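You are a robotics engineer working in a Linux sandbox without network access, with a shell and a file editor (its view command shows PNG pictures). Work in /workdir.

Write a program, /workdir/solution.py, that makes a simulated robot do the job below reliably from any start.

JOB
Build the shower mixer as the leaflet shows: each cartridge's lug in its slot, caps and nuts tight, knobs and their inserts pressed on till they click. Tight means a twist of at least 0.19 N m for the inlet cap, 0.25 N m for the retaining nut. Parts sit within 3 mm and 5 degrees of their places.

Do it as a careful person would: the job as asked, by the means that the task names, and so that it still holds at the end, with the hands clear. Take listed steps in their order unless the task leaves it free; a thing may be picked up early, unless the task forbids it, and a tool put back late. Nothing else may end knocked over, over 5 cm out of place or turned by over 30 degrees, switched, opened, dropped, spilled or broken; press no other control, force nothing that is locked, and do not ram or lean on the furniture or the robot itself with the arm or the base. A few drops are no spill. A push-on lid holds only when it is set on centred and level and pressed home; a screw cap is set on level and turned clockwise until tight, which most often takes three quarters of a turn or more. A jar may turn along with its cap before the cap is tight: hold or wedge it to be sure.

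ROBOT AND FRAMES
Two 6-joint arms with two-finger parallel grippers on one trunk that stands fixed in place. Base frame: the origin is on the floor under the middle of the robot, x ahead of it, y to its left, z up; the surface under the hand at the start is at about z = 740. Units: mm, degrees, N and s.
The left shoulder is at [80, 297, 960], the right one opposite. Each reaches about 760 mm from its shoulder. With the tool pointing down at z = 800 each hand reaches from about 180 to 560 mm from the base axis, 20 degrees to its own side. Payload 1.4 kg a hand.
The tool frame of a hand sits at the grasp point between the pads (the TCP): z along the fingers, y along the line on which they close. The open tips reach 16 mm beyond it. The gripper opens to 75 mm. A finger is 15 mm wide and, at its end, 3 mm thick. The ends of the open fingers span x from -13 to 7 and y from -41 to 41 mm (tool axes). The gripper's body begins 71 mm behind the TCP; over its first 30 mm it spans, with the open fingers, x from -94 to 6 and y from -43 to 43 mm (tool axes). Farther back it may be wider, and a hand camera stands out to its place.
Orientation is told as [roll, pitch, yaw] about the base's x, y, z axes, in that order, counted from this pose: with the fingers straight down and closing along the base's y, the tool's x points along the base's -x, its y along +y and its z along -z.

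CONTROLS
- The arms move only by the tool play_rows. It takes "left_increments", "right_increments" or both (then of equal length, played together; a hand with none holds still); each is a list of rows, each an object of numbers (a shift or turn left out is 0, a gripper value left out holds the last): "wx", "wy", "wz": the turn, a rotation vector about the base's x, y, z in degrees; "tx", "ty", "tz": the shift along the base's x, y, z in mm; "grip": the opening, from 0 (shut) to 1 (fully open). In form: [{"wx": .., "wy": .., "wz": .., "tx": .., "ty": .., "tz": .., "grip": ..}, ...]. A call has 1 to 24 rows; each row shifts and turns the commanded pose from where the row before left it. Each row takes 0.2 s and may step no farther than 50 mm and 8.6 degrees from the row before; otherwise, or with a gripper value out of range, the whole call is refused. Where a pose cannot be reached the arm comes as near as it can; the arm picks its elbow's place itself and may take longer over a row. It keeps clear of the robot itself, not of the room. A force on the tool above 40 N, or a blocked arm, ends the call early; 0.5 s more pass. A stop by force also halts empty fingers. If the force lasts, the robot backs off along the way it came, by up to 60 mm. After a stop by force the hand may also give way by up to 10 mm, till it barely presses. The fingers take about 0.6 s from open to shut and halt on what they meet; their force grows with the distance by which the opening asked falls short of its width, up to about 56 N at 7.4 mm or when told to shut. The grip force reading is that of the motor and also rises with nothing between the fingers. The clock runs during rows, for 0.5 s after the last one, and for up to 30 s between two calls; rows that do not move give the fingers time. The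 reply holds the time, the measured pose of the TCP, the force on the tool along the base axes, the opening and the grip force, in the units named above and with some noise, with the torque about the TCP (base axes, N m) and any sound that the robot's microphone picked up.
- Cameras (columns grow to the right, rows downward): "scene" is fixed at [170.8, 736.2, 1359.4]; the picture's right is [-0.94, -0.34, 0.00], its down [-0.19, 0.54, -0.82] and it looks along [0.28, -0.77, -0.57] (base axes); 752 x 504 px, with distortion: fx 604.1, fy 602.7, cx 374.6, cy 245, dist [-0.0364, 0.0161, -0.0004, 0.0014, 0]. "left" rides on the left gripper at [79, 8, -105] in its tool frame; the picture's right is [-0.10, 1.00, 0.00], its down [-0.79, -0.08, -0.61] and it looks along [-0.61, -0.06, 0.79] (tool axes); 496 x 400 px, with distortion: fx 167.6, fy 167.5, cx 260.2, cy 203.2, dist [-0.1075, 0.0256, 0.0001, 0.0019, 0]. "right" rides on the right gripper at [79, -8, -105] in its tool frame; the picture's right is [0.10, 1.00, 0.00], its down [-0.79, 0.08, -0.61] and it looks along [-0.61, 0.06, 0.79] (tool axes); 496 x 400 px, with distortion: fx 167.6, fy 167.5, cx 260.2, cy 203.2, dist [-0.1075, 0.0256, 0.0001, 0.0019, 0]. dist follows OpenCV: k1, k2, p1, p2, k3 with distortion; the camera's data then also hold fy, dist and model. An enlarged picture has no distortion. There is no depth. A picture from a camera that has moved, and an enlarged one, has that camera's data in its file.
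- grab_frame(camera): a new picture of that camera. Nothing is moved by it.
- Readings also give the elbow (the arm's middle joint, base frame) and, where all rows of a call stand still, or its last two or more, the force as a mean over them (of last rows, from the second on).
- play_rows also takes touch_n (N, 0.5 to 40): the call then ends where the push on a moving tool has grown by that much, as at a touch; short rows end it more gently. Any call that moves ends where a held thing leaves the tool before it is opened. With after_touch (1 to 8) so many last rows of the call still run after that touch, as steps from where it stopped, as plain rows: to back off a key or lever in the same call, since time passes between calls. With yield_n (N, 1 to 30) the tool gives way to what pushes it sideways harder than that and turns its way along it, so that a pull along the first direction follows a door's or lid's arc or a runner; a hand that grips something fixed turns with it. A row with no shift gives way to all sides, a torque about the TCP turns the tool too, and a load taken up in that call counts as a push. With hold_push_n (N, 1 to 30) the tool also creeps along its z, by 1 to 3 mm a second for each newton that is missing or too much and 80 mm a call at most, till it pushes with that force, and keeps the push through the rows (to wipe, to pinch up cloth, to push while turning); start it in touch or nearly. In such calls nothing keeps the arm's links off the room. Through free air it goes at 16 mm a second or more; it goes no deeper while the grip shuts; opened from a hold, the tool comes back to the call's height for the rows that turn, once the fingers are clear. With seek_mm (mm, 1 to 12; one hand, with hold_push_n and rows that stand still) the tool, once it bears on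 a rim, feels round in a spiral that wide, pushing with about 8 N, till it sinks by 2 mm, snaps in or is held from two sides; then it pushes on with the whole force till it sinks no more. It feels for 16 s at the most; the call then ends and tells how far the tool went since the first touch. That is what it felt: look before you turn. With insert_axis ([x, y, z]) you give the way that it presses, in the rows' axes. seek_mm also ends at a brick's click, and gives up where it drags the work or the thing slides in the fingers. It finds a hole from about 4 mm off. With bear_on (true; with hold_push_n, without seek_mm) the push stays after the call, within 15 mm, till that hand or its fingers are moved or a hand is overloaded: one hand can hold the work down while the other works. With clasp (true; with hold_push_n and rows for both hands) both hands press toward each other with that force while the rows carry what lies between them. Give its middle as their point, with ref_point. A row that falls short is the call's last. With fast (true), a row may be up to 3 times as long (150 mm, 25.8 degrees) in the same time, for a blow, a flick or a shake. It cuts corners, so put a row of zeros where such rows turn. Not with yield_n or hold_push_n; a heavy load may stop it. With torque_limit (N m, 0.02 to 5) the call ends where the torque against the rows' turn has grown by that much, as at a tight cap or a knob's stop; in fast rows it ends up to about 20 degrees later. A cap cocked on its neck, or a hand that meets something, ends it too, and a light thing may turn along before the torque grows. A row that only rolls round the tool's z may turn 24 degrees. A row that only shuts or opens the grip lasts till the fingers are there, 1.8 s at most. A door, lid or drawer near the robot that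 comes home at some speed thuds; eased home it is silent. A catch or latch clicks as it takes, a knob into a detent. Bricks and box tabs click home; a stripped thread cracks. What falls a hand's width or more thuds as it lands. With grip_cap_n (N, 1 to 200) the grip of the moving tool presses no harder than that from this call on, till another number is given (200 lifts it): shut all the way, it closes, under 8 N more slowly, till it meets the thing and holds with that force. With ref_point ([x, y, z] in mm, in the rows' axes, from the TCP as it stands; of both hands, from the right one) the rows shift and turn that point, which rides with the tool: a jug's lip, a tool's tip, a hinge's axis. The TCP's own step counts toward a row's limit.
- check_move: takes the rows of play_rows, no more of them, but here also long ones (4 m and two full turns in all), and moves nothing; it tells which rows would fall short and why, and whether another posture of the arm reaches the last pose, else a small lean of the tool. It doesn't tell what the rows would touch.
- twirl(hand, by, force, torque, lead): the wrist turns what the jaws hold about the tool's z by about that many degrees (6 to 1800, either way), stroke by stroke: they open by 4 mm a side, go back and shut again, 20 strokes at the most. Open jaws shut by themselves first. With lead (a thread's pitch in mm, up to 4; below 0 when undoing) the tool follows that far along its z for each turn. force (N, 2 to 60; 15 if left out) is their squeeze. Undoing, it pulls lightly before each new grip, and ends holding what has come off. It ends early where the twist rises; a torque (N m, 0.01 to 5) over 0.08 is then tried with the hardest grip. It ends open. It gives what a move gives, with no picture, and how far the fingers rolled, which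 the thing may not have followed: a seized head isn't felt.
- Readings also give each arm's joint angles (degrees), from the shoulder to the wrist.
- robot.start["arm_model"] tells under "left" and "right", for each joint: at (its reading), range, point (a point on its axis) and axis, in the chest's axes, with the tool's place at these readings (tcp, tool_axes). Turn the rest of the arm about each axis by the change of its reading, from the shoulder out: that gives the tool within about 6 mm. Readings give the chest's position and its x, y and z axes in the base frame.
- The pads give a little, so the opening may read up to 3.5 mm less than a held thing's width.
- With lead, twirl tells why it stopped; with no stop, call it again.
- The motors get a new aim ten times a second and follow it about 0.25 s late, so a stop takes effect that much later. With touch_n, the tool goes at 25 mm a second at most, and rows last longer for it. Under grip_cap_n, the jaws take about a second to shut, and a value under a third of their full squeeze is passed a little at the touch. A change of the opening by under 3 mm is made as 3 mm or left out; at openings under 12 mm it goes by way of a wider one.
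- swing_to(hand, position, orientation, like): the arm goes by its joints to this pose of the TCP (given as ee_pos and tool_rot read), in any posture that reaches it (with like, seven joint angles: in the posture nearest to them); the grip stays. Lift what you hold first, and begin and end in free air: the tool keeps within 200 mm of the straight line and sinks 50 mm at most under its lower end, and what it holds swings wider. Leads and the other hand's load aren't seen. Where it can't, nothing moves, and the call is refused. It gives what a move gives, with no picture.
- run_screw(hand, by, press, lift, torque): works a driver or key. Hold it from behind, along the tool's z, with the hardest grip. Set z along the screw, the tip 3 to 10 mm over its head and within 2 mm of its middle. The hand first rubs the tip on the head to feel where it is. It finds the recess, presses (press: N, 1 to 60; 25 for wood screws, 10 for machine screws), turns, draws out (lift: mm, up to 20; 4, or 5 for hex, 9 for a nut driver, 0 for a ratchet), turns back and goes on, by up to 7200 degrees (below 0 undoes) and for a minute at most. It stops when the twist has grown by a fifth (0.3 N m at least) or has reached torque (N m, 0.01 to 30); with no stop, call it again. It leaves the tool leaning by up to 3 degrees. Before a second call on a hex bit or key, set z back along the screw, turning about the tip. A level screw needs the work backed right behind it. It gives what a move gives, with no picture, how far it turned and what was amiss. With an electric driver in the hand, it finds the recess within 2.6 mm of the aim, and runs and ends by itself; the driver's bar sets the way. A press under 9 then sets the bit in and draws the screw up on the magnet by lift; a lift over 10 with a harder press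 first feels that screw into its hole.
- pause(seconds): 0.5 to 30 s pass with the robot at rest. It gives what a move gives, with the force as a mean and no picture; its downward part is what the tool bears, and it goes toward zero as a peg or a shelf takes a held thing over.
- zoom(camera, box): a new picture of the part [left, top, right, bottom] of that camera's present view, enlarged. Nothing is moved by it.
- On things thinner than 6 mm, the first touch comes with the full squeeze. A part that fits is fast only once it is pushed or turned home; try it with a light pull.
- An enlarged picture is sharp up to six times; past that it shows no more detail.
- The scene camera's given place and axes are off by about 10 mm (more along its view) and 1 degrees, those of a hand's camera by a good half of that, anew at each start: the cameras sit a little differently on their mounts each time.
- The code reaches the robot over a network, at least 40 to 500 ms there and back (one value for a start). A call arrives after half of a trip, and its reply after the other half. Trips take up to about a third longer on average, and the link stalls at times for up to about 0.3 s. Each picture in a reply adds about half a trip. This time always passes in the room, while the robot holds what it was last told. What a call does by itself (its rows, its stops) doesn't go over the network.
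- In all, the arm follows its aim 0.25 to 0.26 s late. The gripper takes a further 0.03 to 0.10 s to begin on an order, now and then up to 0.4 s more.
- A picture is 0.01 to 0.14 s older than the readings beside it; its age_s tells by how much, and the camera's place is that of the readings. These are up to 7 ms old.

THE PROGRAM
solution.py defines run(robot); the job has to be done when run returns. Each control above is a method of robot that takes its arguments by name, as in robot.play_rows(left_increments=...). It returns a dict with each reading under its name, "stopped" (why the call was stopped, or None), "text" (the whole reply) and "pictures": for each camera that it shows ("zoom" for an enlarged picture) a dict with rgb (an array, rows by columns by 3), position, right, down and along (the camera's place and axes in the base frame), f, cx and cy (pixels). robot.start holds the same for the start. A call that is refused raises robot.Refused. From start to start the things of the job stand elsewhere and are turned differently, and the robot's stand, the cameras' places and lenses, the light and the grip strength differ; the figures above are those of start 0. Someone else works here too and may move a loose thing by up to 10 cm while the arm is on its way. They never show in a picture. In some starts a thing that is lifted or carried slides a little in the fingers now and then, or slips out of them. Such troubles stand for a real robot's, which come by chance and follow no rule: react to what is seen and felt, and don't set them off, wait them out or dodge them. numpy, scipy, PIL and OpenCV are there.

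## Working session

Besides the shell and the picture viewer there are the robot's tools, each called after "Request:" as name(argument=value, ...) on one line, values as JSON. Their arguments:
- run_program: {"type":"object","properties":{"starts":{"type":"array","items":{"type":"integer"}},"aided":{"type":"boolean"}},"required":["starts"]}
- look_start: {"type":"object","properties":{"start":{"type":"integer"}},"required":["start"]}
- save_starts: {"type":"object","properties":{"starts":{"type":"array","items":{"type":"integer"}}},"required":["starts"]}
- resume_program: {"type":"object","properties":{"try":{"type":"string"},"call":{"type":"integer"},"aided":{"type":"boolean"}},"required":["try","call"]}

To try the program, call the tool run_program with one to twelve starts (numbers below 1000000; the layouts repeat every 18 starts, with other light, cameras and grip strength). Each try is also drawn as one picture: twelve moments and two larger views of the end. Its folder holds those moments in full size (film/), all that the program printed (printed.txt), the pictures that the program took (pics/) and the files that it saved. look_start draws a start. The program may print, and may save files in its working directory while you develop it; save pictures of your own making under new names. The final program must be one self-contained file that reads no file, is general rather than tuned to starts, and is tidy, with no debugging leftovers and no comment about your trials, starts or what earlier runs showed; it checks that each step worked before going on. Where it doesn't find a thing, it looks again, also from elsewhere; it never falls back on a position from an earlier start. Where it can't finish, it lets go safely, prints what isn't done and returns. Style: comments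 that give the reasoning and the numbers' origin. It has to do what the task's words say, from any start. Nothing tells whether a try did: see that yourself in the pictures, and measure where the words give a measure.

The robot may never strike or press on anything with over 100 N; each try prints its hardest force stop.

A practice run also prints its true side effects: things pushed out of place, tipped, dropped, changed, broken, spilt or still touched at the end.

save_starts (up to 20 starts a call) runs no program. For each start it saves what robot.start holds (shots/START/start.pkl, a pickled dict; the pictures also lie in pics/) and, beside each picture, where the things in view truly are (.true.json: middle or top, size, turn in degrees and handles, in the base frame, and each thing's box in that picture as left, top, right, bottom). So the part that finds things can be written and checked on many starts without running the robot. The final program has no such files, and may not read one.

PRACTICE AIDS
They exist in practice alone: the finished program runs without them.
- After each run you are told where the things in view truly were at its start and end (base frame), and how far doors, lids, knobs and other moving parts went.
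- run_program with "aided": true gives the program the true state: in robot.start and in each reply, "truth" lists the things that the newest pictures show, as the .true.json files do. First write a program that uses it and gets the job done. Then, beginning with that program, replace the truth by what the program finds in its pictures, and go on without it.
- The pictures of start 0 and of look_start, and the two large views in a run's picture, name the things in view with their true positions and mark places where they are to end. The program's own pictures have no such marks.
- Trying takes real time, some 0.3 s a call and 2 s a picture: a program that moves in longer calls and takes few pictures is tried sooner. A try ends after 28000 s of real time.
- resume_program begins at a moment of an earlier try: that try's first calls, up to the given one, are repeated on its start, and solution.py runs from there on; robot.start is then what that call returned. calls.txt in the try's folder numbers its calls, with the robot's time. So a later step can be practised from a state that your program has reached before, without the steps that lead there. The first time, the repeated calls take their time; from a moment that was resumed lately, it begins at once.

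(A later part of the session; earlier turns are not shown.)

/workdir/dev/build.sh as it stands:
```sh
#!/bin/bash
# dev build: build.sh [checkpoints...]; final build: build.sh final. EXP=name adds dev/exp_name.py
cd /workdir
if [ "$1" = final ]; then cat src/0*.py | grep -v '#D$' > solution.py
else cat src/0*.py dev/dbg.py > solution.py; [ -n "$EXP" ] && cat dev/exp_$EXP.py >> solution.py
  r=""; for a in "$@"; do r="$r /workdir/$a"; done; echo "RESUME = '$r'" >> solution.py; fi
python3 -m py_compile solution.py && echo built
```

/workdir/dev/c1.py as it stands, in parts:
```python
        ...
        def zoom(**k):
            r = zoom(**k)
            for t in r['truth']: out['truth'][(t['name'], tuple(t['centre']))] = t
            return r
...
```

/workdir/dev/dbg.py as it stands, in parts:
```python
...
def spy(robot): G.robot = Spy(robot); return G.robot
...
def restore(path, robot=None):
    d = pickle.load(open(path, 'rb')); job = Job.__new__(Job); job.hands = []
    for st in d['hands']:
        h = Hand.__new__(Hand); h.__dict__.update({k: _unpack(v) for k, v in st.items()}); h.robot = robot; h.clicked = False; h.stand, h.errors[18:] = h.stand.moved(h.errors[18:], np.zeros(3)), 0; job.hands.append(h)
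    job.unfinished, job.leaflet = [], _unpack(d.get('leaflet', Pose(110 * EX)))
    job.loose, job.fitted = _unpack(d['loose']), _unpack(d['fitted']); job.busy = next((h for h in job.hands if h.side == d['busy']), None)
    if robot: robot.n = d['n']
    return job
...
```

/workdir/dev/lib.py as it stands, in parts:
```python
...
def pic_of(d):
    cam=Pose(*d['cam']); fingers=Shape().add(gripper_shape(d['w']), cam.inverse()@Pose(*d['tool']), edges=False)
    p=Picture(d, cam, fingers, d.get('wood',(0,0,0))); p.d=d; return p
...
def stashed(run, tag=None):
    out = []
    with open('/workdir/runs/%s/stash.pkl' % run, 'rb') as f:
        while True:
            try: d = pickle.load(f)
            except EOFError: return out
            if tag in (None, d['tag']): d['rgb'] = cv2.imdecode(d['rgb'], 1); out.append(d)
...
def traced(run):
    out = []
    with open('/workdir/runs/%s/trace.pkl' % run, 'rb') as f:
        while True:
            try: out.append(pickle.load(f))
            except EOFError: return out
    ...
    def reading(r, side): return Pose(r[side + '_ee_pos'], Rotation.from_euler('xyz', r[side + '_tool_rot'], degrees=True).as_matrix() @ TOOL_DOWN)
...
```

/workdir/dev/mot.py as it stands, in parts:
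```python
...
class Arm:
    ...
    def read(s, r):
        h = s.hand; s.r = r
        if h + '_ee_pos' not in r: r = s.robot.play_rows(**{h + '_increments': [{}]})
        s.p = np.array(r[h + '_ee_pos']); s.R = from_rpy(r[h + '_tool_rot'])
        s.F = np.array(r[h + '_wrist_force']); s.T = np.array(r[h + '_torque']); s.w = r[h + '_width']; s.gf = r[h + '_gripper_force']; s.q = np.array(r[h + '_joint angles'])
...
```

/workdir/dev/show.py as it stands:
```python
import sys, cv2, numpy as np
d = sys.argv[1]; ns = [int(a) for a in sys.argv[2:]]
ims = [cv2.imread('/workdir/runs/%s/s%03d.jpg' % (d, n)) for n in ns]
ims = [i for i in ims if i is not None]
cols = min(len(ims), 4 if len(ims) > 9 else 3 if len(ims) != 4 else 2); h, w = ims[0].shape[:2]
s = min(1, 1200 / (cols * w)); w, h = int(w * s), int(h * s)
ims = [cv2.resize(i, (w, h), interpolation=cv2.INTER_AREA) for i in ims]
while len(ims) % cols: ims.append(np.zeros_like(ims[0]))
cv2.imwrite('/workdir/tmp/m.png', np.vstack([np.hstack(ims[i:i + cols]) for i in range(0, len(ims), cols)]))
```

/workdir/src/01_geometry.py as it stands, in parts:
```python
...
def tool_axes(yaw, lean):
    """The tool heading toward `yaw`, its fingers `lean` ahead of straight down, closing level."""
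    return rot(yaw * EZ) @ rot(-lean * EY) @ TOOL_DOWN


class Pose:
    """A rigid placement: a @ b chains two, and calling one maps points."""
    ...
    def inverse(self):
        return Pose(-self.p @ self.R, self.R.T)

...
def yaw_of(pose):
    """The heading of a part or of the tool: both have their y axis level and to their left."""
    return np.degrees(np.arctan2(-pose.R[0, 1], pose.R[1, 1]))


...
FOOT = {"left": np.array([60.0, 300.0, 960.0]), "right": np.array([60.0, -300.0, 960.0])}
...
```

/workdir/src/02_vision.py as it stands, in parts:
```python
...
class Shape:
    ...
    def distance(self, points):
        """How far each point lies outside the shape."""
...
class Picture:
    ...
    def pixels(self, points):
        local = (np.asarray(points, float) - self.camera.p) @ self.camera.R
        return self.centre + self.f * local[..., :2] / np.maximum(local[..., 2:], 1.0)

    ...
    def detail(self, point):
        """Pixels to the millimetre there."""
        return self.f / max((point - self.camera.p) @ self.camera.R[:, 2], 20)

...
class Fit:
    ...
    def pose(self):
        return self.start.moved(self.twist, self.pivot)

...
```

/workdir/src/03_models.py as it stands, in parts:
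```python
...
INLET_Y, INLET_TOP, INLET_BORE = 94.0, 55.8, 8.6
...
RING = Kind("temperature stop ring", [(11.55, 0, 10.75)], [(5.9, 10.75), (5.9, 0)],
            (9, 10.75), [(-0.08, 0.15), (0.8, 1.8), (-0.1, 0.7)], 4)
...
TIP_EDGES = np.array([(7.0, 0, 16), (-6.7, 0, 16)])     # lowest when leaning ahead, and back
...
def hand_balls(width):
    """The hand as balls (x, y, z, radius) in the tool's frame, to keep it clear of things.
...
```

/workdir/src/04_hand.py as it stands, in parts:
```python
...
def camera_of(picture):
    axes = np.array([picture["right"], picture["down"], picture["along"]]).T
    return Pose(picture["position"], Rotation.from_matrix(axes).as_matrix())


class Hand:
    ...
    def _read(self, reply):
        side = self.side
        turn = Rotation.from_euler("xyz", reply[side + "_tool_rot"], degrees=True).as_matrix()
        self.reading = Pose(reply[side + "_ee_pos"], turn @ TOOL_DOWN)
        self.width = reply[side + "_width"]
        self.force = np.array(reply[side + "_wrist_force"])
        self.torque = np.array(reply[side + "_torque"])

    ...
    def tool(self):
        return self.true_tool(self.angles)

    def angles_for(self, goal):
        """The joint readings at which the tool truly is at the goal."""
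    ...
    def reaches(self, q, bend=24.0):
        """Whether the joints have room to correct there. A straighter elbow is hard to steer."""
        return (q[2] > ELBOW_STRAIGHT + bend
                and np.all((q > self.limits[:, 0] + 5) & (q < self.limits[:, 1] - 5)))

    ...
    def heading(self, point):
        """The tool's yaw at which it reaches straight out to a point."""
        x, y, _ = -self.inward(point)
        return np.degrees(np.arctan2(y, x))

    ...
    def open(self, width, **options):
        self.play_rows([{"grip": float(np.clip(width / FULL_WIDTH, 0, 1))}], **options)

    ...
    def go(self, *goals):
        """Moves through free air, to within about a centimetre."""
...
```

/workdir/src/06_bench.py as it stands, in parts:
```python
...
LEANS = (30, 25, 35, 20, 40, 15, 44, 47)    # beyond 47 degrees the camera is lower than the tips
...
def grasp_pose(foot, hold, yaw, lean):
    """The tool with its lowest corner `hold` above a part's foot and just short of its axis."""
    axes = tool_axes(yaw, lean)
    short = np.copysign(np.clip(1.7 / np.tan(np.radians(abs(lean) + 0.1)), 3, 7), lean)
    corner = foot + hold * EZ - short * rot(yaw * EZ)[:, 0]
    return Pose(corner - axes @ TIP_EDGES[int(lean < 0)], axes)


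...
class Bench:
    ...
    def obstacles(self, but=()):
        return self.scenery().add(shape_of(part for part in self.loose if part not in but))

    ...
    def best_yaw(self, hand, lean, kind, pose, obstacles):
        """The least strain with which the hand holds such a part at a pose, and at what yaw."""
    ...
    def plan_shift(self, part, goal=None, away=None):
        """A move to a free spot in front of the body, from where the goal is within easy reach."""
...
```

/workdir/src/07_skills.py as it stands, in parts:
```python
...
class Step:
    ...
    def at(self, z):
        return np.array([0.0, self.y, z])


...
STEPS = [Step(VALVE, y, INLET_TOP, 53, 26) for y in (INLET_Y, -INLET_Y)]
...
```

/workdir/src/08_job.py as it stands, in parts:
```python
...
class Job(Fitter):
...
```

```bash
cd /workdir; for r in runs/069_*; do echo "## $r"; grep -a -E 'GIVE UP|CRASH|TROUBLE|ALL DONE|left the|leant|MOVED|^END|Hopeless|missing \[.+\]' $r/log.txt | cut -c1-220; done
```

```text
## runs/069_start24
   TEXT 931 stopped in row 7 (left hand): the held thing left the tool; the commanded pose is now the measured one
  STOP left stopped in row 7 (left hand): the held thing left the tool; the commanded pose is now the measured one [0.1, -0.3, 0.0] [-0.01, -0.03, 0.01]
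TROUBLE the left arm was stopped on its way T 
ALL DONE 1204 1954.2
## runs/069_start26
MOVED
ALL DONE 1322 2321.9
## runs/069_start28
   TEXT 371 stopped in row 7 (right hand): the held thing left the tool; the commanded pose is now the measured one
  STOP right stopped in row 7 (right hand): the held thing left the tool; the commanded pose is now the measured one [-1.2, 0.2, -0.8] [0.02, -0.03, 0.03]
TROUBLE the right arm was stopped on its way T 
TROUBLE something is in the way of the right hand T 
   TEXT 1137 stopped in row 5 (left hand): the held thing left the tool; the commanded pose is now the measured one
  STOP left stopped in row 5 (left hand): the held thing left the tool; the commanded pose is now the measured one [-1.4, 0.2, -0.8] [0.0, -0.04, -0.02]
TROUBLE the trim sleeve has slipped out of the fingers T 
ALL DONE 1536 2395.2
## runs/069_start29
ALL DONE 1164 1864.5
## runs/069_start30
MOVED
CRASH Traceback (most recent call last):
    raise Hopeless(f"the {step.kind.name} could not be picked up")
<run_path>.Hopeless: the check valve could not be picked up
GIVE UP check valve T 
found [] missing ['temperature stop ring']
CRASH Traceback (most recent call last):
    raise Hopeless(f"the {step.kind.name} could not be picked up")
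<run_path>.Hopeless: the temperature stop ring could not be picked up
GIVE UP temperature stop ring T 
MOVED
TROUBLE something is in the way of the right hand T 
TROUBLE something is in the way of the right hand T 
TROUBLE something is in the way of the right hand T 
GIVE UP red knob insert T 
ALL DONE 1691 2798.9
## runs/069_start31
MOVED
TROUBLE the retaining nut is not between the fingers T 
   TEXT 1180 stopped in row 6 (right hand): the held thing left the tool; the commanded pose is now the measured one
  STOP right stopped in row 6 (right hand): the held thing left the tool; the commanded pose is now the measured one [-1.0, -0.6, 0.4] [0.01, -0.02, 0.01]
TROUBLE the right arm was stopped on its way T 
ALL DONE 1339 2298.2
## runs/069_start32
MOVED
MOVED
ALL DONE 1612 2764.3
```

```bash
cd /workdir; grep -a -n -E '=== STEP|found|PICK|SHIFT|CLEAR|MOVED|anew|gone|TROUBLE|GIVE|body|leaflet|camera' runs/069_start30/log.txt | cut -c1-330 | head -150
```

```text
1:camera 0.76 [3.27, 1.67, -8.11, -0.27, 0.17, -0.19]
2:body 2.2 [544.86, -105.47, 0.0] 0.66
6:camera 0.76 [2.79, -0.74, -2.81, -0.29, 0.47, 0.62]
7:body 2.25 [560.0, -160.0, 0.0] 0.7
11:leaflet 29.47 [98.0, 6.0, 0.0] -4.0
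12:found [('face plate', 0, 0.67, [-120.0, -3.0, 0.0]), ('diverter cartridge', 0, 0.74, [102.0, -265.0, 0.0]), ('trim sleeve', 0, 0.72, [-263.0, -279.0, 0.0]), ('trim sleeve', 0, 0.69, [14.0, 230.0, 0.0]), ('thermostatic cartridge', 0, 0.69, [-200.0, 21.0, 0.0]), ('retaining nut', 0, 0.75, [-59.0, -206.0, 0.0]), ('flow knob', 0,
13:=== STEP 0 check valve call 49 time 61.0 cpu 27.17
14:PICK check valve [-107.57, 144.19, 0.0] right 30 34.26 23.8 1.05
46:found [('check valve', 90, 0.65, [157.0, 220.0, 0.0])] missing []
47:CLEAR check valve [156.85, 219.53, 0.0]
48:SHIFT trim sleeve 0 [13.91, 230.09, 0.0] left 30 0 -22.1 -38.64 0.32 [-210.0, 195.0, 0.0]
50:  gone? red knob insert 0.0 [-59.06, 85.05, 0.0]
51:  gone? red knob insert 0.0 [-59.06, 85.05, 0.0]
52:  seen anew red knob insert 180 0.39 [-58.9, 78.33, 0.0] 0.0
54:MOVED
55:CLEAR check valve [156.85, 219.53, 0.0]
56:SHIFT trim sleeve 0 [12.03, 229.29, 0.0] left 30 0 -22.27 -38.69 0.3 [-210.0, 195.0, 0.0]
58:  gone? red knob insert 0.28 [-58.9, 78.33, 0.0]
71:CLEAR check valve [156.85, 219.53, 0.0]
75:found [('check valve', 90, 0.62, [175.0, 219.0, 0.0])] missing []
76:CLEAR check valve [174.74, 218.61, 0.0]
80:found [('check valve', 90, 0.66, [157.0, 220.0, 0.0])] missing []
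81:CLEAR check valve [156.7, 219.52, 0.0]
85:found [('check valve', 90, 0.67, [157.0, 219.0, 0.0])] missing []
86:CLEAR check valve [157.34, 219.48, 0.0]
90:found [('check valve', 90, 0.66, [157.0, 219.0, 0.0])] missing []
91:CLEAR check valve [157.27, 219.44, 0.0]
95:found [('check valve', 90, 0.66, [158.0, 220.0, 0.0])] missing []
96:CLEAR check valve [157.84, 219.82, 0.0]
100:found [('check valve', 90, 0.66, [156.0, 220.0, 0.0])] missing []
101:CLEAR check valve [156.27, 219.64, 0.0]
105:found [('check valve', 90, 0.65, [157.0, 220.0, 0.0])] missing []
106:CLEAR check valve [156.9, 219.6, 0.0]
110:found [('check valve', 90, 0.66, [158.0, 220.0, 0.0])] missing []
111:CLEAR check valve [158.08, 219.58, 0.0]
115:found [('check valve', 90, 0.66, [157.0, 220.0, 0.0])] missing []
116:CLEAR check valve [157.3, 219.62, 0.0]
120:found [('check valve', 90, 0.64, [157.0, 220.0, 0.0])] missing []
121:CLEAR check valve [157.18, 219.62, 0.0]
125:found [('check valve', 90, 0.64, [157.0, 220.0, 0.0])] missing []
126:CLEAR check valve [157.5, 219.58, 0.0]
130:found [('check valve', 90, 0.66, [158.0, 220.0, 0.0])] missing []
131:CLEAR check valve [158.18, 219.79, 0.0]
135:found [('check valve', 90, 0.67, [158.0, 220.0, 0.0])] missing []
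136:CLEAR check valve [157.59, 219.81, 0.0]
150:GIVE UP check valve T 
151:=== STEP 1 check valve call 336 time 640.4 cpu 278.08
152:PICK check valve [-190.67, 129.64, 0.0] right 30 39.34 4.62 0.59
179:=== STEP 2 inlet filter call 376 time 700.8 cpu 280.09
180:PICK inlet filter [-113.91, -171.92, 0.0] right 30 -4.94 24.27 0.73
217:=== STEP 3 inlet filter call 425 time 767.4 cpu 283.06
218:PICK inlet filter [-51.5, -287.82, 0.0] right 30 -18.08 4.78 0.63
254:=== STEP 4 inlet cap call 484 time 842.0 cpu 285.74
255:PICK inlet cap [-260.19, 130.92, 0.0] right 30 46.69 24.29 0.31
304:=== STEP 5 inlet cap call 594 time 1055.9 cpu 289.78
305:PICK inlet cap [-200.85, -164.29, 0.0] right 30 -4.85 4.86 0.2
354:=== STEP 6 thermostatic cartridge call 703 time 1270.1 cpu 294.02
355:PICK thermostatic cartridge [-198.98, 28.82, 0.0] right 30 27.84 18.76 0.08
406:=== STEP 7 diverter cartridge call 764 time 1361.1 cpu 300.78
407:PICK diverter cartridge [101.58, -264.75, 0.0] right 40 -11.61 11.12 1.31
464:=== STEP 8 retaining nut call 839 time 1488.8 cpu 307.38
465:PICK retaining nut [-70.85, 298.1, 0.0] right 35 54.52 18.81 1.55
524:=== STEP 9 retaining nut call 963 time 1719.1 cpu 313.08
525:PICK retaining nut [-58.09, -206.58, 0.0] right 30 -8.49 11.15 0.33
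590:=== STEP 10 temperature stop ring call 1086 time 1947.1 cpu 319.36
591:CLEAR temperature stop ring [132.31, 289.4, 0.0]
595:found [] missing ['temperature stop ring']
599:found [('temperature stop ring', 0, 0.75, [131.0, 288.0, 0.0])] missing []
600:CLEAR temperature stop ring [131.43, 288.45, 0.0]
604:found [('temperature stop ring', 0, 0.75, [132.0, 289.0, 0.0])] missing []
605:CLEAR temperature stop ring [131.66, 288.52, 0.0]
609:found [('temperature stop ring', 0, 0.74, [131.0, 289.0, 0.0])] missing []
610:CLEAR temperature stop ring [131.48, 288.57, 0.0]
614:found [('temperature stop ring', 0, 0.74, [131.0, 289.0, 0.0])] missing []
615:CLEAR temperature stop ring [131.42, 288.58, 0.0]
619:found [('temperature stop ring', 0, 0.75, [132.0, 289.0, 0.0])] missing []
620:CLEAR temperature stop ring [131.95, 288.55, 0.0]
624:found [('temperature stop ring', 0, 0.75, [132.0, 289.0, 0.0])] missing []
625:CLEAR temperature stop ring [131.5, 288.71, 0.0]
629:found [('temperature stop ring', 0, 0.75, [132.0, 289.0, 0.0])] missing []
630:CLEAR temperature stop ring [131.83, 288.51, 0.0]
634:found [('temperature stop ring', 0, 0.75, [132.0, 288.0, 0.0])] missing []
635:CLEAR temperature stop ring [131.59, 288.49, 0.0]
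639:found [('temperature stop ring', 0, 0.75, [131.0, 288.0, 0.0])] missing []
640:CLEAR temperature stop ring [131.49, 288.43, 0.0]
644:found [('temperature stop ring', 0, 0.75, [132.0, 289.0, 0.0])] missing []
645:CLEAR temperature stop ring [131.74, 288.59, 0.0]
649:found [('temperature stop ring', 0, 0.75, [132.0, 288.0, 0.0])] missing []
650:CLEAR temperature stop ring [131.61, 288.42, 0.0]
654:found [('temperature stop ring', 0, 0.74, [132.0, 289.0, 0.0])] missing []
655:CLEAR temperature stop ring [131.55, 288.66, 0.0]
659:found [('temperature stop ring', 0, 0.74, [132.0, 289.0, 0.0])] missing []
660:CLEAR temperature stop ring [131.52, 288.51, 0.0]
664:found [('temperature stop ring', 0, 0.75, [131.0, 289.0, 0.0])] missing []
665:CLEAR temperature stop ring [131.39, 288.53, 0.0]
669:found [('temperature stop ring', 0, 0.75, [132.0, 288.0, 0.0])] missing []
670:CLEAR temperature stop ring [131.76, 288.48, 0.0]
684:GIVE UP temperature stop ring T 
685:=== STEP 11 trim sleeve call 1315 time 2242.8 cpu 383.95
686:PICK trim sleeve [-208.25, 193.85, 0.0] right 30 47.27 18.78 0.08
687:  gone? red knob insert 0.21 [-58.71, 78.37, 0.0]
714:=== STEP 12 trim sleeve call 1360 time 2306.6 cpu 387.22
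715:PICK trim sleeve [-261.74, -280.4, 0.0] right 30 -39.32 11.12 0.2
747:=== STEP 13 face plate call 1403 time 2370.7 cpu 390.78
748:PICK face plate [-120.79, 0.4, 0.0] right 30 0.05 -0.0 2.38
782:=== STEP 14 temperature knob call 1447 time 2430.5 cpu 394.33
783:PICK temperature knob [-121.33, 219.46, 0.0] right 30 42.3 18.81 0.12
784:  gone? red knob insert 0.25 [-54.25, 89.09, 0.0]
785:  gone? red knob insert 0.3 [-54.25, 89.09, 0.0]
820:=== STEP 15 flow knob call 1501 time 2500.3 cpu 398.12
821:PICK flow knob [4.21, -199.33, 0.0] right 30 -6.71 11.14 0.13
851:=== STEP 16 red knob insert call 1539 time 2554.4 cpu 401.36
852:SHIFT red knob insert 180 [-57.27, 87.16, 0.0] right 44 -80 6.26 -83.73 9.3 [-215.0, -270.0, 0.0]
859:  seen anew red knob insert 0 0.65 [-60.13, 84.24, 0.0] -0.0
861:MOVED
862:PICK red knob insert [-60.13, 84.24, 0.0] right 35 6.11 18.83 4.0
869:TROUBLE something is in the way of the right hand T 
876:PICK red knob insert [-59.84, 83.2, 0.0] right 35 5.99 18.83 4.15
883:TROUBLE something is in the way of the right hand T 
890:PICK red knob insert [-59.8, 83.45, 0.0] right 35 6.02 18.84 4.19
897:TROUBLE something is in the way of the right hand T 
904:GIVE UP red knob insert T 
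905:=== STEP 17 blue knob insert call 1650 time 2727.6 cpu 414.3
906:PICK blue knob insert [-214.08, -54.49, 0.0] right 30 15.63 11.16 0.79
```

View /workdir/runs/069_start30/film.png

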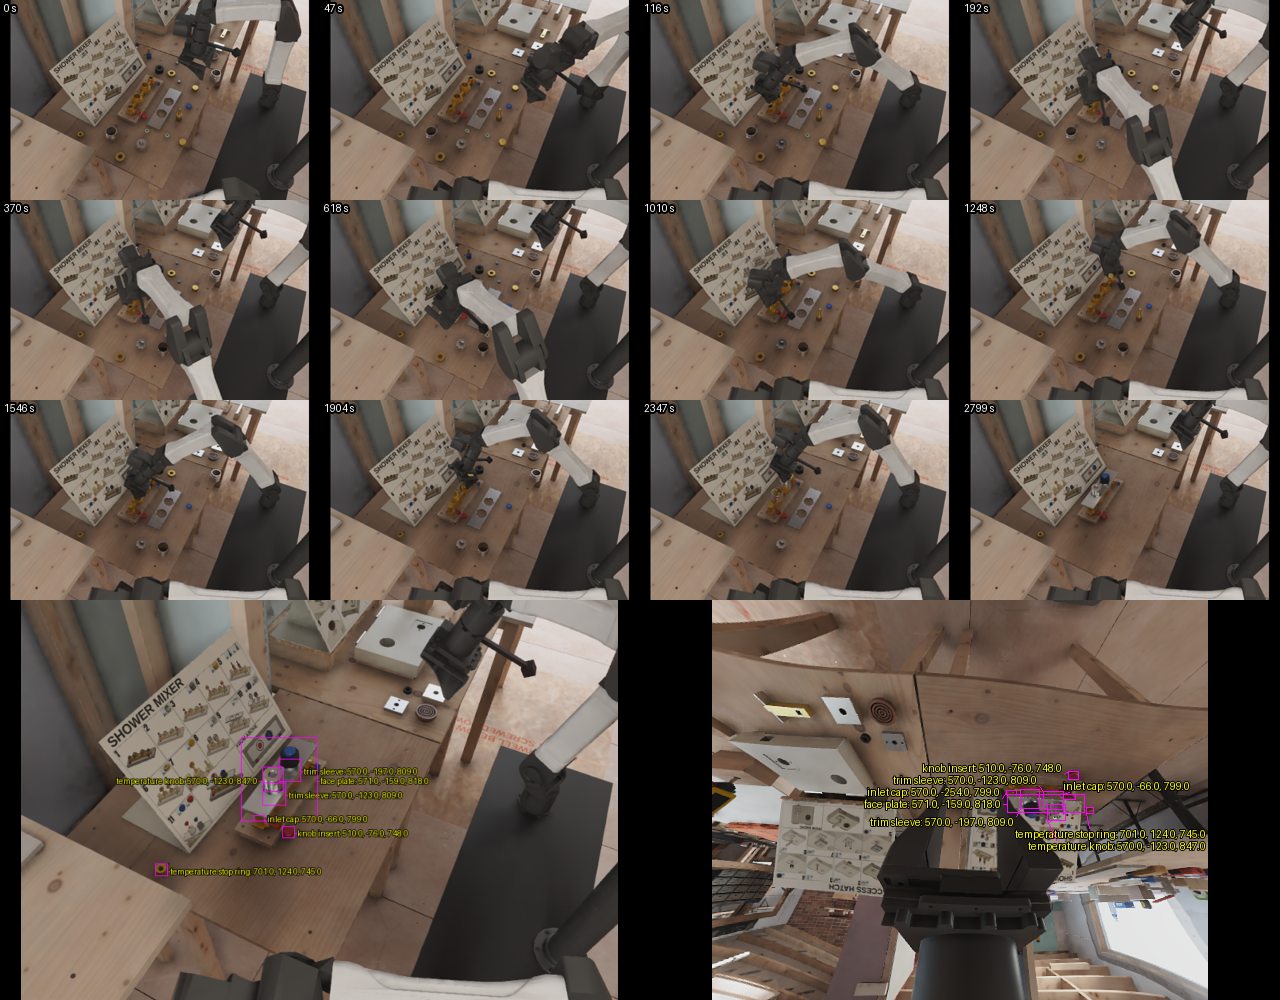

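```bash
cd /workdir; sed -n '14,46p;137,150p;851,876p' runs/069_start30/log.txt | cut -c1-200; cat src/01_geometry.py | sed -n 75,143p; cat tmp/ck.py
```

```text
PICK check valve [-107.57, 144.19, 0.0] right 30 34.26 23.8 1.05
 fix right 0.64 716 [2.68, 2.0, 3.3, 0.05, -0.14, -0.2]
 see check valve 0.79 [-0.81, 0.03, 1.47, 0.14, -0.09, 0.02]
    [s1]
 see check valve 0.78 [0.21, 0.0, 0.45, 0.09, -0.1, 0.0]
    [s2]
   steered 1 [-0.24, 0.84, -1.8] 0.25
   steered 10 [-0.08, 0.46, -0.72] 0.8
 down [0.28, -0.51, 0.8, -0.02, 0.69, 0.42] [-0.2, -0.5, -0.5]
 shut 14.6 27.6
 hold 0.74 0.74 [-0.66, 0.02, -0.6, -0.0, -0.01, 0.0] 14.6
 fix right 0.69 1348 [1.23, -2.72, 1.23, -0.1, 0.14, -0.34]
 hold 0.68 0.68 [0.2, -0.03, -0.11, -0.0, -0.0, 0.0] 14.6
    [s3]
   steered 6 [-0.98, -0.42, -1.43] 0.5
 fix right 0.66 1461 [0.15, -0.08, 0.9, 0.16, -0.06, -0.04]
 hold 0.73 0.72 [0.2, -0.1, -0.43, -0.0, -0.0, 0.0] 14.6
    [s4]
 hover [0.19, -0.09, 0.0] 6.67 0.4
   steered 0 [-0.05, 0.1, -0.67] 0.4
 swept [0.85, -0.7, 49.75] [0.15, 1.34, 0.34, -0.47, -0.24, -0.08] T 
 fix right 0.65 1379 [-0.23, -0.1, -0.58, 0.1, 0.08, 0.09]
 SET check valve 0 [0.61, -0.57, -3.0] beyond -2.25 [-1.7, 0.2, 2.9] 0.36 T 
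 WIG [0.97, -0.66, -2.8] beyond -1.89 [-2.8, -0.3, 2.5] 0.52 T 
 dropped 0.0
 fix left 0.61 1505 [-1.43, 1.55, 0.09, 0.23, 0.66, 0.11]
 depth 0.03 None T 
 fix left 0.65 1394 [-2.6, 1.56, -0.53, 0.19, 0.7, 0.0]
 depth 0.03 None T 
 fix left 0.69 956 [-3.02, -1.29, 1.24, -0.18, -0.05, -0.38]
 fix left 0.66 1268 [1.3, 1.27, -2.31, 0.11, -0.02, 0.29]
 fix left 0.64 1280 [-2.17, -1.21, -1.43, 0.13, 0.41, -0.15]
found [('check valve', 90, 0.65, [157.0, 220.0, 0.0])] missing []
CRASH Traceback (most recent call last):
  File "solution.py", line 2389, in _guarded
    try: _do(self, step)
         ~~~^^^^^^^^^^^^
  File "solution.py", line 2269, in do
    fast = self.finish(step, part) if part else self.bring(step)
                                                ~~~~~~~~~~^^^^^^
  File "solution.py", line 2214, in bring
    move = self.fetch(step)
  File "solution.py", line 1859, in fetch
    raise Hopeless(f"the {step.kind.name} could not be picked up")
<run_path>.Hopeless: the check valve could not be picked up

GIVE UP check valve T 
=== STEP 16 red knob insert call 1539 time 2554.4 cpu 401.36
SHIFT red knob insert 180 [-57.27, 87.16, 0.0] right 44 -80 6.26 -83.73 9.3 [-215.0, -270.0, 0.0]
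 fix right 0.68 1186 [-0.04, 0.97, 0.52, -0.07, -0.29, -0.3]
 see red knob insert 0.43 [-3.29, -1.89, 4.65, -0.06, -0.55, -0.01]
    [s103]
 see red knob insert 0.4 [0.0, 0.28, 1.46, -0.12, -0.23, 0.02]
    [s104]
 fix right 0.69 1240 [-0.51, 1.76, 0.38, -0.08, -0.25, -0.26]
  seen anew red knob insert 0 0.65 [-60.13, 84.24, 0.0] -0.0
    [s105]
MOVED
PICK red knob insert [-60.13, 84.24, 0.0] right 35 6.11 18.83 4.0
 fix right 0.69 1209 [-0.36, 0.34, -0.07, -0.21, -0.21, -0.25]
 see red knob insert 0.61 [0.81, -1.61, 0.09, -0.14, -0.29, -0.04]
    [s106]
 see red knob insert 0.61 [-0.04, -0.15, -0.35, -0.04, -0.02, -0.01]
    [s107]
   steered 1 [-0.5, -1.24, -2.46] 0.43
TROUBLE something is in the way of the right hand T 
 fix right 0.66 1355 [-0.8, -1.04, 0.25, -0.21, 0.2, -0.2]
 inspect 0.0 [-0.01, -2.55, 1.13] 8.9 T 
    [s108]
 fix left 0.6 1618 [-1.71, 2.43, 2.55, 0.79, 0.29, 0.58]
 inspect 0.0 [0.14, 2.15, 11.92] 6.65 T 
    [s109]
PICK red knob insert [-59.84, 83.2, 0.0] right 35 5.99 18.83 4.15


def upright(p, yaw=0.0):
    return Pose(p, rot(yaw * EZ))


def yaw_of(pose):
    """The heading of a part or of the tool: both have their y axis level and to their left."""
    return np.degrees(np.arctan2(-pose.R[0, 1], pose.R[1, 1]))


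def tilt_of(pose):
    return np.degrees(np.arccos(np.clip(pose.R[2, 2], -1, 1)))


def circle(radius, z):
    angles = np.arange(16)[:, None] * np.pi / 8
    return radius * (np.cos(angles) * EX + np.sin(angles) * EY) + z * EZ


def corners_of(low, high):
    return np.array(list(itertools.product(*zip(low, high))), float)


# The arm, from robot.start["arm_model"]: the first axis stands at FOOT, the shoulder lies 20 mm
# out from it, then come upper arm, forearm, the link to the wrist's centre, and the hand, whose
# TCP lies 43 mm beside the last axis. The elbow reads 13.76 when it is straight.
FOOT = {"left": np.array([60.0, 300.0, 960.0]), "right": np.array([60.0, -300.0, 960.0])}
SHOULDER, UPPER_ARM, FOREARM, WRIST, HAND, HAND_OFFSET = 20.0, 264.0, 252.3, 73.9, 167.0, 43.0
ELBOW_STRAIGHT = 13.76


def arm_angles(side, pose):
    """The six joint angles that put the tool at a base-frame pose, or stretch it toward there."""
    x, z = pose.R[:, 0], pose.R[:, 2]
    centre = pose.p - HAND * z - HAND_OFFSET * x - FOOT[side]
    azimuth = np.arctan2(centre[1], centre[0])
    out = np.array([np.cos(azimuth), np.sin(azimuth), 0.0])
    pitch = np.arctan2(z @ out, -z[2])
    r = centre @ out - WRIST * np.sin(pitch) - SHOULDER
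    h = centre[2] + WRIST * np.cos(pitch)
    cos_bend = (r * r + h * h - UPPER_ARM ** 2 - FOREARM ** 2) / (2 * UPPER_ARM * FOREARM)
    bend = np.arccos(np.clip(cos_bend, -1, 1))
    upper = np.arctan2(r, h) - np.arctan2(FOREARM * np.sin(bend), UPPER_ARM + FOREARM * np.cos(bend))
    swing = np.arcsin(z[1] * out[0] - z[0] * out[1])
    ahead = np.cos(pitch) * out + np.sin(pitch) * EZ
    spin = np.arctan2(np.cross(ahead, x) @ z, -ahead @ x)
    angles = np.degrees([azimuth, upper, bend, np.pi - pitch - upper - bend, swing, spin])
    return angles + ELBOW_STRAIGHT * np.array([0, 0, 1, -1, 0, 0])


def arm_chain(side, q):
    """A point on each joint's axis, the axes, and the tool's pose, for the joint angles q."""
    heading = rot(q[0] * EZ)
    across = heading[:, 1]
    slope = q[1] + q[2] - ELBOW_STRAIGHT
    shoulder = FOOT[side] + SHOULDER * heading[:, 0]
    elbow = shoulder + UPPER_ARM * rot(q[1] * across)[:, 2]
    wrist = elbow + FOREARM * rot(slope * across)[:, 2]
    R = rot((slope + q[3] + ELBOW_STRAIGHT - 180) * across) @ heading @ TOOL_DOWN
    centre, fifth = wrist + WRIST * R[:, 2], -R[:, 0]
    R = rot(q[4] * fifth) @ R
    sixth = -R[:, 2]
    R = rot(q[5] * sixth) @ R
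    return (np.array([FOOT[side], shoulder, elbow, wrist, centre, centre]),
            np.array([EZ, across, across, across, fifth, sixth]),
            Pose(centre + HAND * R[:, 2] + HAND_OFFSET * R[:, 0], R))


exec(open('/workdir/dev/lib.py').read())
import os
_src = open('/workdir/dev/dbg.py').read()
exec(_src[_src.index('def _unpack'):_src.index('def checkpoint')]); exec(_src[_src.index('def restore'):_src.index('_do = Job.do')])
```

```bash
cd /workdir; cat dev/lib.py; cat > tmp/t70.py <<'EOF'
exec(open('/workdir/tmp/ck.py').read())
ims=[]
for run in ['069_start30']:
    L=stashed(run,'inspect')
    for d in L[:4]:
        p=pic_of(d) if isinstance(d,dict) else d
        print(type(d), d['step'] if isinstance(d,dict) else None)
EOF
python3 tmp/t70.py; grep -a -h ' depth' runs/069_*/log.txt | cut -c1-80 | head -70
```

```text
import sys, glob, pickle, time
sys.path.insert(0,'/workdir/dev'); from mont import mont
def log(*a): print(*[np.round(np.asarray(x,float), 2).tolist() if isinstance(x, (np.ndarray, float, np.floating)) else x for x in a])
for _f in sorted(glob.glob('/workdir/src/0*.py')): exec(compile(open(_f).read(), _f, 'exec'))
np.set_printoptions(precision=2, suppress=True, linewidth=200)
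def pic_of(d):
    cam=Pose(*d['cam']); fingers=Shape().add(gripper_shape(d['w']), cam.inverse()@Pose(*d['tool']), edges=False)
    p=Picture(d, cam, fingers, d.get('wood',(0,0,0))); p.d=d; return p
def draw(pic, pts=None, k=1.0, gain=1.25, col=(255,255,0), text=None):
    im=cv2.resize(cv2.convertScaleAbs(np.ascontiguousarray(pic.rgb[:,:,::-1]),alpha=gain),None,fx=k,fy=k,interpolation=cv2.INTER_CUBIC)
    if pts is not None and len(pts):
        for u in pic.pixels(pts[pic.shows(pts)]): cv2.circle(im,(int(((u[0]+.5)*k-.5)*16),int(((u[1]+.5)*k-.5)*16)),9,col,-1,cv2.LINE_AA,4)
    im=cv2.rotate(im,cv2.ROTATE_180)
    if text: cv2.putText(im,text,(4,16),0,.5,(0,255,0),1,cv2.LINE_AA)
    return im
def stashed(run, tag=None):
    out = []
    with open('/workdir/runs/%s/stash.pkl' % run, 'rb') as f:
        while True:
            try: d = pickle.load(f)
            except EOFError: return out
            if tag in (None, d['tag']): d['rgb'] = cv2.imdecode(d['rgb'], 1); out.append(d)
def truth_of(start):
    import json; seen = {}
    for f in glob.glob('/workdir/shots/%d/pics/*.true.json' % (start % 18)):
        d = json.load(open(f)); d = d if isinstance(d, list) else d['things']
        for t in d: seen[(t['name'], tuple(t['centre']))] = t
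    return list(seen.values())
def traced(run):
    out = []
    with open('/workdir/runs/%s/trace.pkl' % run, 'rb') as f:
        while True:
            try: out.append(pickle.load(f))
            except EOFError: return out
def moves(run):
    """per call: side, name, true command angles before/after, readings before/after, wrench"""
    cmd, q, out = {}, {}, []
    def reading(r, side): return Pose(r[side + '_ee_pos'], Rotation.from_euler('xyz', r[side + '_tool_rot'], degrees=True).as_matrix() @ TOOL_DOWN)
    for n, names, k, r in traced(run):
        if not cmd:
            for side in ('left', 'right'): cmd[side] = None; q[side] = arm_angles(side, reading(r, side))
        for side in ('left', 'right'):
            rows = k.get(side + '_increments')
            if not rows: continue
            if cmd[side] is None:
                st = pickle.load(open('/workdir/shots/%s/start.pkl' % run.split('start')[1], 'rb')); cmd[side] = reading(st, side)
            c0 = arm_angles(side, cmd[side])
            for row in rows: cmd[side] = cmd[side].moved(np.array([row.get(a, 0) for a in ROW_KEYS]))
            if r['stopped']: cmd[side] = reading(r, side)
            q1 = arm_angles(side, reading(r, side))
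            out.append(dict(n=n, side=side, names=names, c0=c0, c1=arm_angles(side, cmd[side]), q0=q[side], q1=q1, F=np.r_[r[side + '_wrist_force'], r[side + '_torque']], rows=len(rows), r=r)); q[side] = q1
    return out
def snap(*a): pass
<class 'dict'> 0
<class 'dict'> 0
<class 'dict'> 1
<class 'dict'> 2
 depth 0.16 [0.0, 94.0, 25.5] T 
 depth 0.16 [0.0, -94.0, 25.5] T 
 depth 0.54 [0.0, 94.0, 42.0] T 
 depth 0.51 [0.0, -94.0, 41.5] T 
 depth 0.16 [0.0, 94.0, 26.0] T 
 depth 0.2 [0.0, -94.0, 27.0] T 
 depth 0.54 [0.0, 94.0, 41.5] T 
 depth 0.54 [0.0, -94.0, 42.0] T 
 depth 0.05 [0.0, 94.0, 25.5] T 
 depth 0.22 [0.0, -94.0, 27.0] T 
 depth 0.55 [0.0, 94.0, 43.0] T 
 depth 0.53 [0.0, 94.0, 42.0] T 
 depth 0.55 [0.0, -94.0, 42.5] T 
 depth 0.15 [0.0, 94.0, 25.5] T 
 depth 0.18 [0.0, -94.0, 26.0] T 
 depth 0.52 [0.0, 94.0, 41.5] T 
 depth 0.54 [0.0, -94.0, 42.0] T 
 depth 0.03 None T 
 depth 0.03 None T 
 depth 0.24 [0.0, -94.0, 28.5] T 
 depth 0.54 [0.0, 94.0, 42.0] T 
 depth 0.55 [0.0, -94.0, 42.0] T 
 depth 0.23 [0.0, 94.0, 27.5] T 
 depth 0.16 [0.0, -94.0, 27.5] T 
 depth 0.54 [0.0, 94.0, 42.0] T 
 depth 0.53 [0.0, -94.0, 42.0] T 
 depth 0.22 [0.0, 94.0, 27.0] T 
 depth 0.14 [0.0, -94.0, 24.0] T 
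 depth 0.53 [0.0, 94.0, 42.0] T 
 depth 0.59 [0.0, -94.0, 43.0] T 
 depth 0.6 [0.0, -94.0, 43.0] T 
 depth 0.6 [0.0, -94.0, 43.0] T 
 depth 0.59 [0.0, -94.0, 43.0] T 
 depth 0.58 [0.0, -94.0, 43.0] T 
 depth 0.58 [0.0, -94.0, 42.5] T 
```

```bash
cd /workdir; cat dev/mont.py; cat > tmp/t70.py <<'EOF'
exec(open('/workdir/tmp/ck.py').read())
ims=[]
for run in ['069_start30','069_start28','069_start32']:
    L=stashed(run,'inspect')
    for d in [d for d in L if d['step']<2][:3]:
        p=pic_of(d); st=STEPS[d['step']]
        c=p.pixels(st.at(INLET_TOP)[None])[0]; r=int(16*p.detail(st.at(INLET_TOP)))
        im=p.rgb[max(0,int(c[1])-r):int(c[1])+r, max(0,int(c[0])-r):int(c[0])+r,::-1]
        im=cv2.resize(np.ascontiguousarray(im).astype(np.uint8),(300,300),interpolation=cv2.INTER_CUBIC); im=cv2.rotate(cv2.convertScaleAbs(im,alpha=1.4),cv2.ROTATE_180)
        v=p.camera.p-st.at(INLET_TOP); ang=np.degrees(np.arctan2(np.linalg.norm(v[:2]),v[2]))
        cv2.putText(im,'%s s%d %.0fdeg %.0fmm'%(run[-2:],d['step'],ang,np.linalg.norm(v)),(4,16),0,.5,(0,255,0),1); ims.append(im)
while len(ims)%4: ims.append(ims[0]*0)
cv2.imwrite('tmp/m.png',np.vstack([np.hstack(ims[i:i+4]) for i in range(0,len(ims),4)]))
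EOF
python3 tmp/t70.py; python3 dev/show.py 069_start30 106 107 108 >/dev/null; cp tmp/m.png tmp/m2.png; python3 tmp/t70.py
```

```text
import sys, cv2, numpy as np
def mont(ims, cols, out, h=None):
    if h: ims=[cv2.resize(i,(int(round(i.shape[1]*h/i.shape[0])),h),interpolation=cv2.INTER_AREA) for i in ims]
    H=max(i.shape[0] for i in ims); W=max(i.shape[1] for i in ims)
    rows=(len(ims)+cols-1)//cols; m=np.zeros((rows*H,cols*W,3),np.uint8)
    for k,i in enumerate(ims): m[k//cols*H:k//cols*H+i.shape[0],k%cols*W:k%cols*W+i.shape[1]]=i
    cv2.imwrite(out,m)
if __name__=='__main__':
    # mont.py out cols height files...
    ims=[cv2.imread(f) for f in sys.argv[4:]]
    ims=[cv2.rotate(i,cv2.ROTATE_180) if i.shape[1]==496 else i for i in ims]
    mont(ims,int(sys.argv[2]),sys.argv[1],int(sys.argv[3]) or None)
```

View /workdir/tmp/m.png

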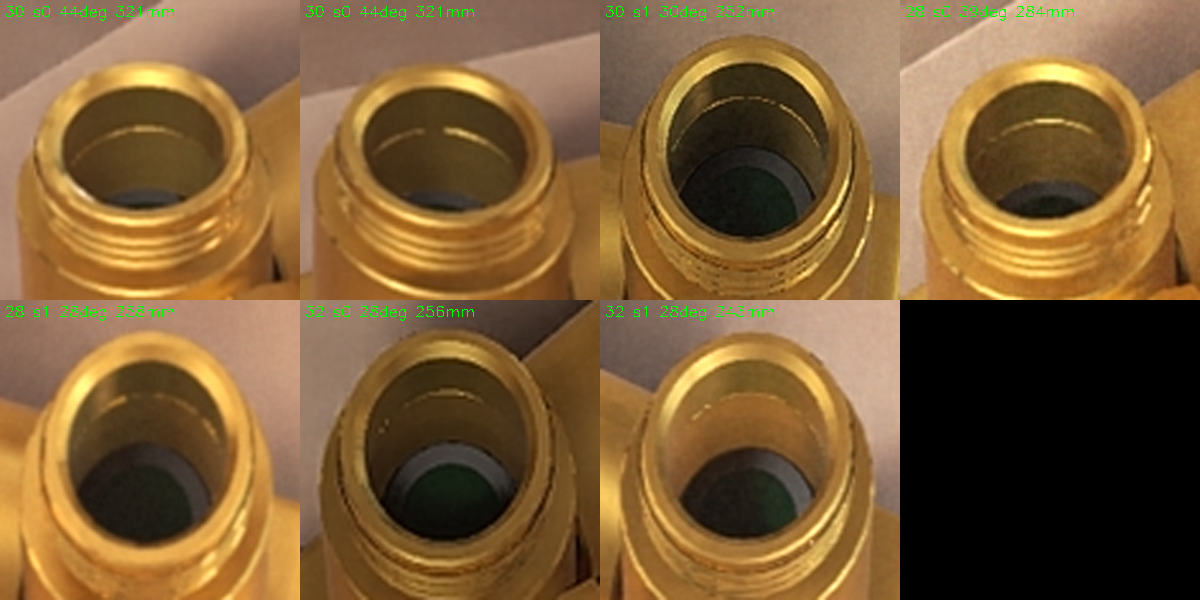

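View /workdir/tmp/m2.png

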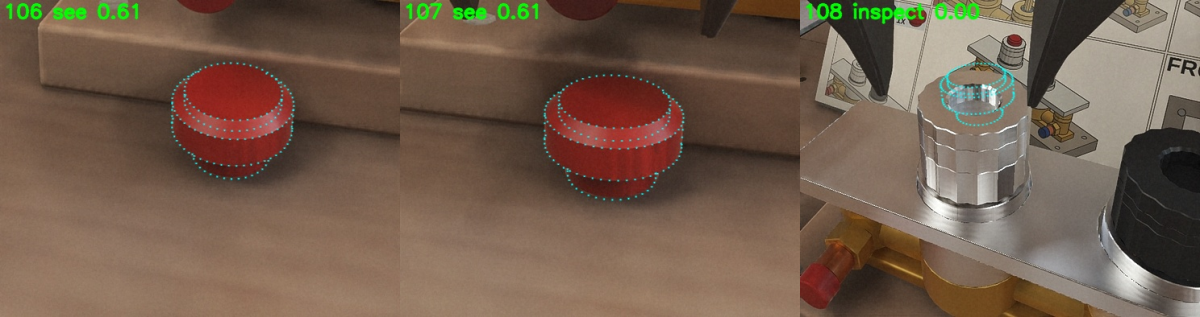

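```bash
cd /workdir; cat > tmp/t71.py <<'EOF'
exec(open('/workdir/tmp/ck.py').read())
job=restore('/workdir/runs/069_start30/ck16.pkl'); h=job.hands[1]
for n,names,k,r in traced('069_start30'):
    if 1558<=n<=1582 and 'right_increments' in k:
        h._read(r); print(n,names[:4],len(k['right_increments']),h.tool(TIP_EDGES[0]),yaw_of(h.tool).round(1),h.force,h.torque,h.width,(r['stopped'] or '')[:50])
job=restore('/workdir/runs/069_start30/ck10.pkl'); h=job.hands[0]
part=[p for p in job.loose if p.kind is RING][0]; print(part.pose.p, h.stand(FOOT['left']), job.leaflet.p)
ob=job.obstacles([part]); balls=hand_balls(RING.opening)
for lean in LEANS+(50,):
    hd=h.heading(part.pose.p); t=grasp_pose(part.pose.p,RING.hold,hd,lean); q=h.angles_for(t)
    d=ob.distance(t(balls[:,:3]))-balls[:,3]
    print(lean,hd.round(),q,h.reaches(q),d.min().round(1),balls[d.argmin()],job.best_yaw(h,lean,RING,part.pose,ob))
print(job.plan_shift(part))
EOF
python3 tmp/t71.py
```

```text
1558 ['play_rows', 'play', 'play_angles', 'go'] 5 [-111.67   77.79  109.7 ] 6.1 [0.9 1.1 0.5] [-0.04 -0.08  0.01] 41.8 
1561 ['play_rows', 'play', 'play_angles', 'go'] 8 [-61.62  89.02  49.49] 6.2 [-1.   0.3  0.1] [0.   0.04 0.01] 41.8 
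1563 ['play_rows', 'play', 'play_angles', 'go'] 3 [-58.22  89.23  29.84] 6.4 [-0.1  0.2  0.1] [ 0.02  0.03 -0.06] 41.8 
1565 ['play_rows', 'play', 'play_angles', 'inch'] 2 [-62.05  84.28  15.46] 6.2 [-0.3  0.2  1.1] [-0.05 -0.06  0.04] 41.8 
1566 ['play_rows', 'play', 'play_angles', 'inch'] 2 [-61.54  84.32  14.95] 6.2 [-5.7 -1.3  3.1] [-0.05 -0.57 -0.17] 41.8 
1567 ['play_rows', 'play', 'play_angles', 'inch'] 2 [-60.42  83.72  13.63] 5.5 [-6.  -0.9  4.4] [-0.07 -0.69 -0.23] 42.0 
1568 ['play_rows', 'play', 'play_angles', 'inch'] 2 [-59.29  82.19  12.04] 5.1 [-7.1 -1.2  5.6] [-0.17 -0.77 -0.23] 41.8 
1569 ['play_rows', 'play', 'play_angles', 'inch'] 3 [-59.19  82.21  11.94] 5.2 [-6.2 -0.1  8.5] [-0.25 -1.03 -0.35] 42.0 
1570 ['play_rows', 'play', 'play_angles', 'inch'] 3 [-59.21  83.1   11.94] 5.4 [-8.7  0.6 11.2] [-0.38 -1.4  -0.44] 42.0 
1571 ['play_rows', 'play', 'play_angles', 'inch'] 2 [-59.65  84.4   12.47] 5.8 [-12.1  -0.7  11.2] [-0.42 -1.65 -0.62] 41.8 
1572 ['play_rows', 'open', 'recover', 'do'] 1 [-61.35  92.66  13.22] 7.1 [-11.    1.   11.4] [-0.67 -1.6  -0.56] 57.6 
1573 ['play_rows', 'play', 'play_angles', 'follow'] 7 [-77.28  90.4   34.45] 9.1 [-0.5 -0.1 -2. ] [ 0.   -0.02  0.  ] 58.0 
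1574 ['play_rows', 'open', 'look_on', 'inspect'] 1 [-76.85  90.53  35.57] 9.0 [ 0.7 -0.3 -0.3] [0.02 0.01 0.01] 44.8 
1575 ['play_rows', 'play', 'play_angles', 'go'] 15 [-20.1   33.15 135.18] 20.2 [-1.6 -1.   0. ] [-0.02  0.   -0.02] 44.8 
1578 ['play_rows', 'play', 'play_angles', 'go'] 24 [-282.61 -219.26  257.07] -0.1 [ 0.9 -0.2  0.6] [-0.03 -0.02  0.01] 44.8 
1582 ['play_rows', 'open', 'pick', 'fetch'] 1 [-283.49 -219.05  257.58] -0.1 [ 1.3 -0.2  0.9] [ 0.   -0.01 -0.06] 41.8 
[132.31 289.4    0.  ] [-531.95  448.23  213.86] [98.  6.  0.]
30 -13.0 [-15.35  87.74  13.76  51.28   2.22   3.06] False -7.1 [ -93.   42. -167.   35.] (inf, np.float64(-13.44737504764765))
25 -13.0 [-15.23  87.3   13.76  56.72   2.2    2.92] False -3.0 [ -93.   42. -167.   35.] (inf, np.float64(-13.44737504764765))
35 -13.0 [-15.48  88.42  13.76  45.62   2.28   3.21] False -11.3 [ -93.   42. -167.   35.] (inf, np.float64(-13.44737504764765))
20 -13.0 [-15.13  87.06  13.76  61.94   2.2    2.8 ] False 1.0 [ -93.   42. -167.   35.] (inf, np.float64(-13.44737504764765))
40 -13.0 [-15.62  89.35  13.76  39.7    2.37   3.34] False -15.5 [ -93.   42. -167.   35.] (inf, np.float64(-13.44737504764765))
15 -13.0 [-15.06  87.01  13.76  66.98   2.22   2.69] False 4.7 [ -93.   42. -167.   35.] (inf, np.float64(-13.44737504764765))
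44 -13.0 [-15.73  90.29  13.76  34.76   2.45   3.45] False -18.8 [ -93.   42. -167.   35.] (inf, np.float64(-13.44737504764765))
47 -13.0 [-15.74  79.18  38.26  18.35   2.47   3.46] True -21.2 [ -93.   42. -167.   35.] (inf, np.float64(-88.44737504764765))
50 -13.0 [-15.74  75.28  48.26   9.24   2.49   3.47] True -23.6 [ -93.   42. -167.   35.] (np.float64(5.2937944940046195), np.float64(6.55262495235235))
(None, None, inf)
```

```bash
cd /workdir; cat > dev/exp_hand.py <<'EOF'

def dev_run(robot):
    robot = spy(robot); job = Job(robot); h = job.hands[0]; out = []
    h.open(42)
    for yaw, lean in ((0, 0), (-80, 0), (-110, 40), (-20, 50), (-150, 0), (20, 0)):
        goal = Pose((330, 300, 240), tool_axes(yaw, lean))
        try: h.go(goal)
        except Trouble: pass
        sc = robot.start['pictures']['scene']; cam = camera_of(sc)
        c = cam.inverse()(h.reading((-30, 0, -70))); u = sc['f'] * c[:2] / c[2] + (sc['cx'], sc['cy'])
        u = np.clip(u, (150, 100), (600, 400))
        d = robot.zoom(camera='scene', box=[int(u[0] - 150), int(u[1] - 100), int(u[0] + 150), int(u[1] + 100)])['pictures']['zoom']
        out.append((dict(d), h.reading.p, h.reading.R, h.width))
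    pickle.dump(out, open('hand.pkl', 'wb'))
EOF
EXP=hand dev/build.sh
```

```text
built
```

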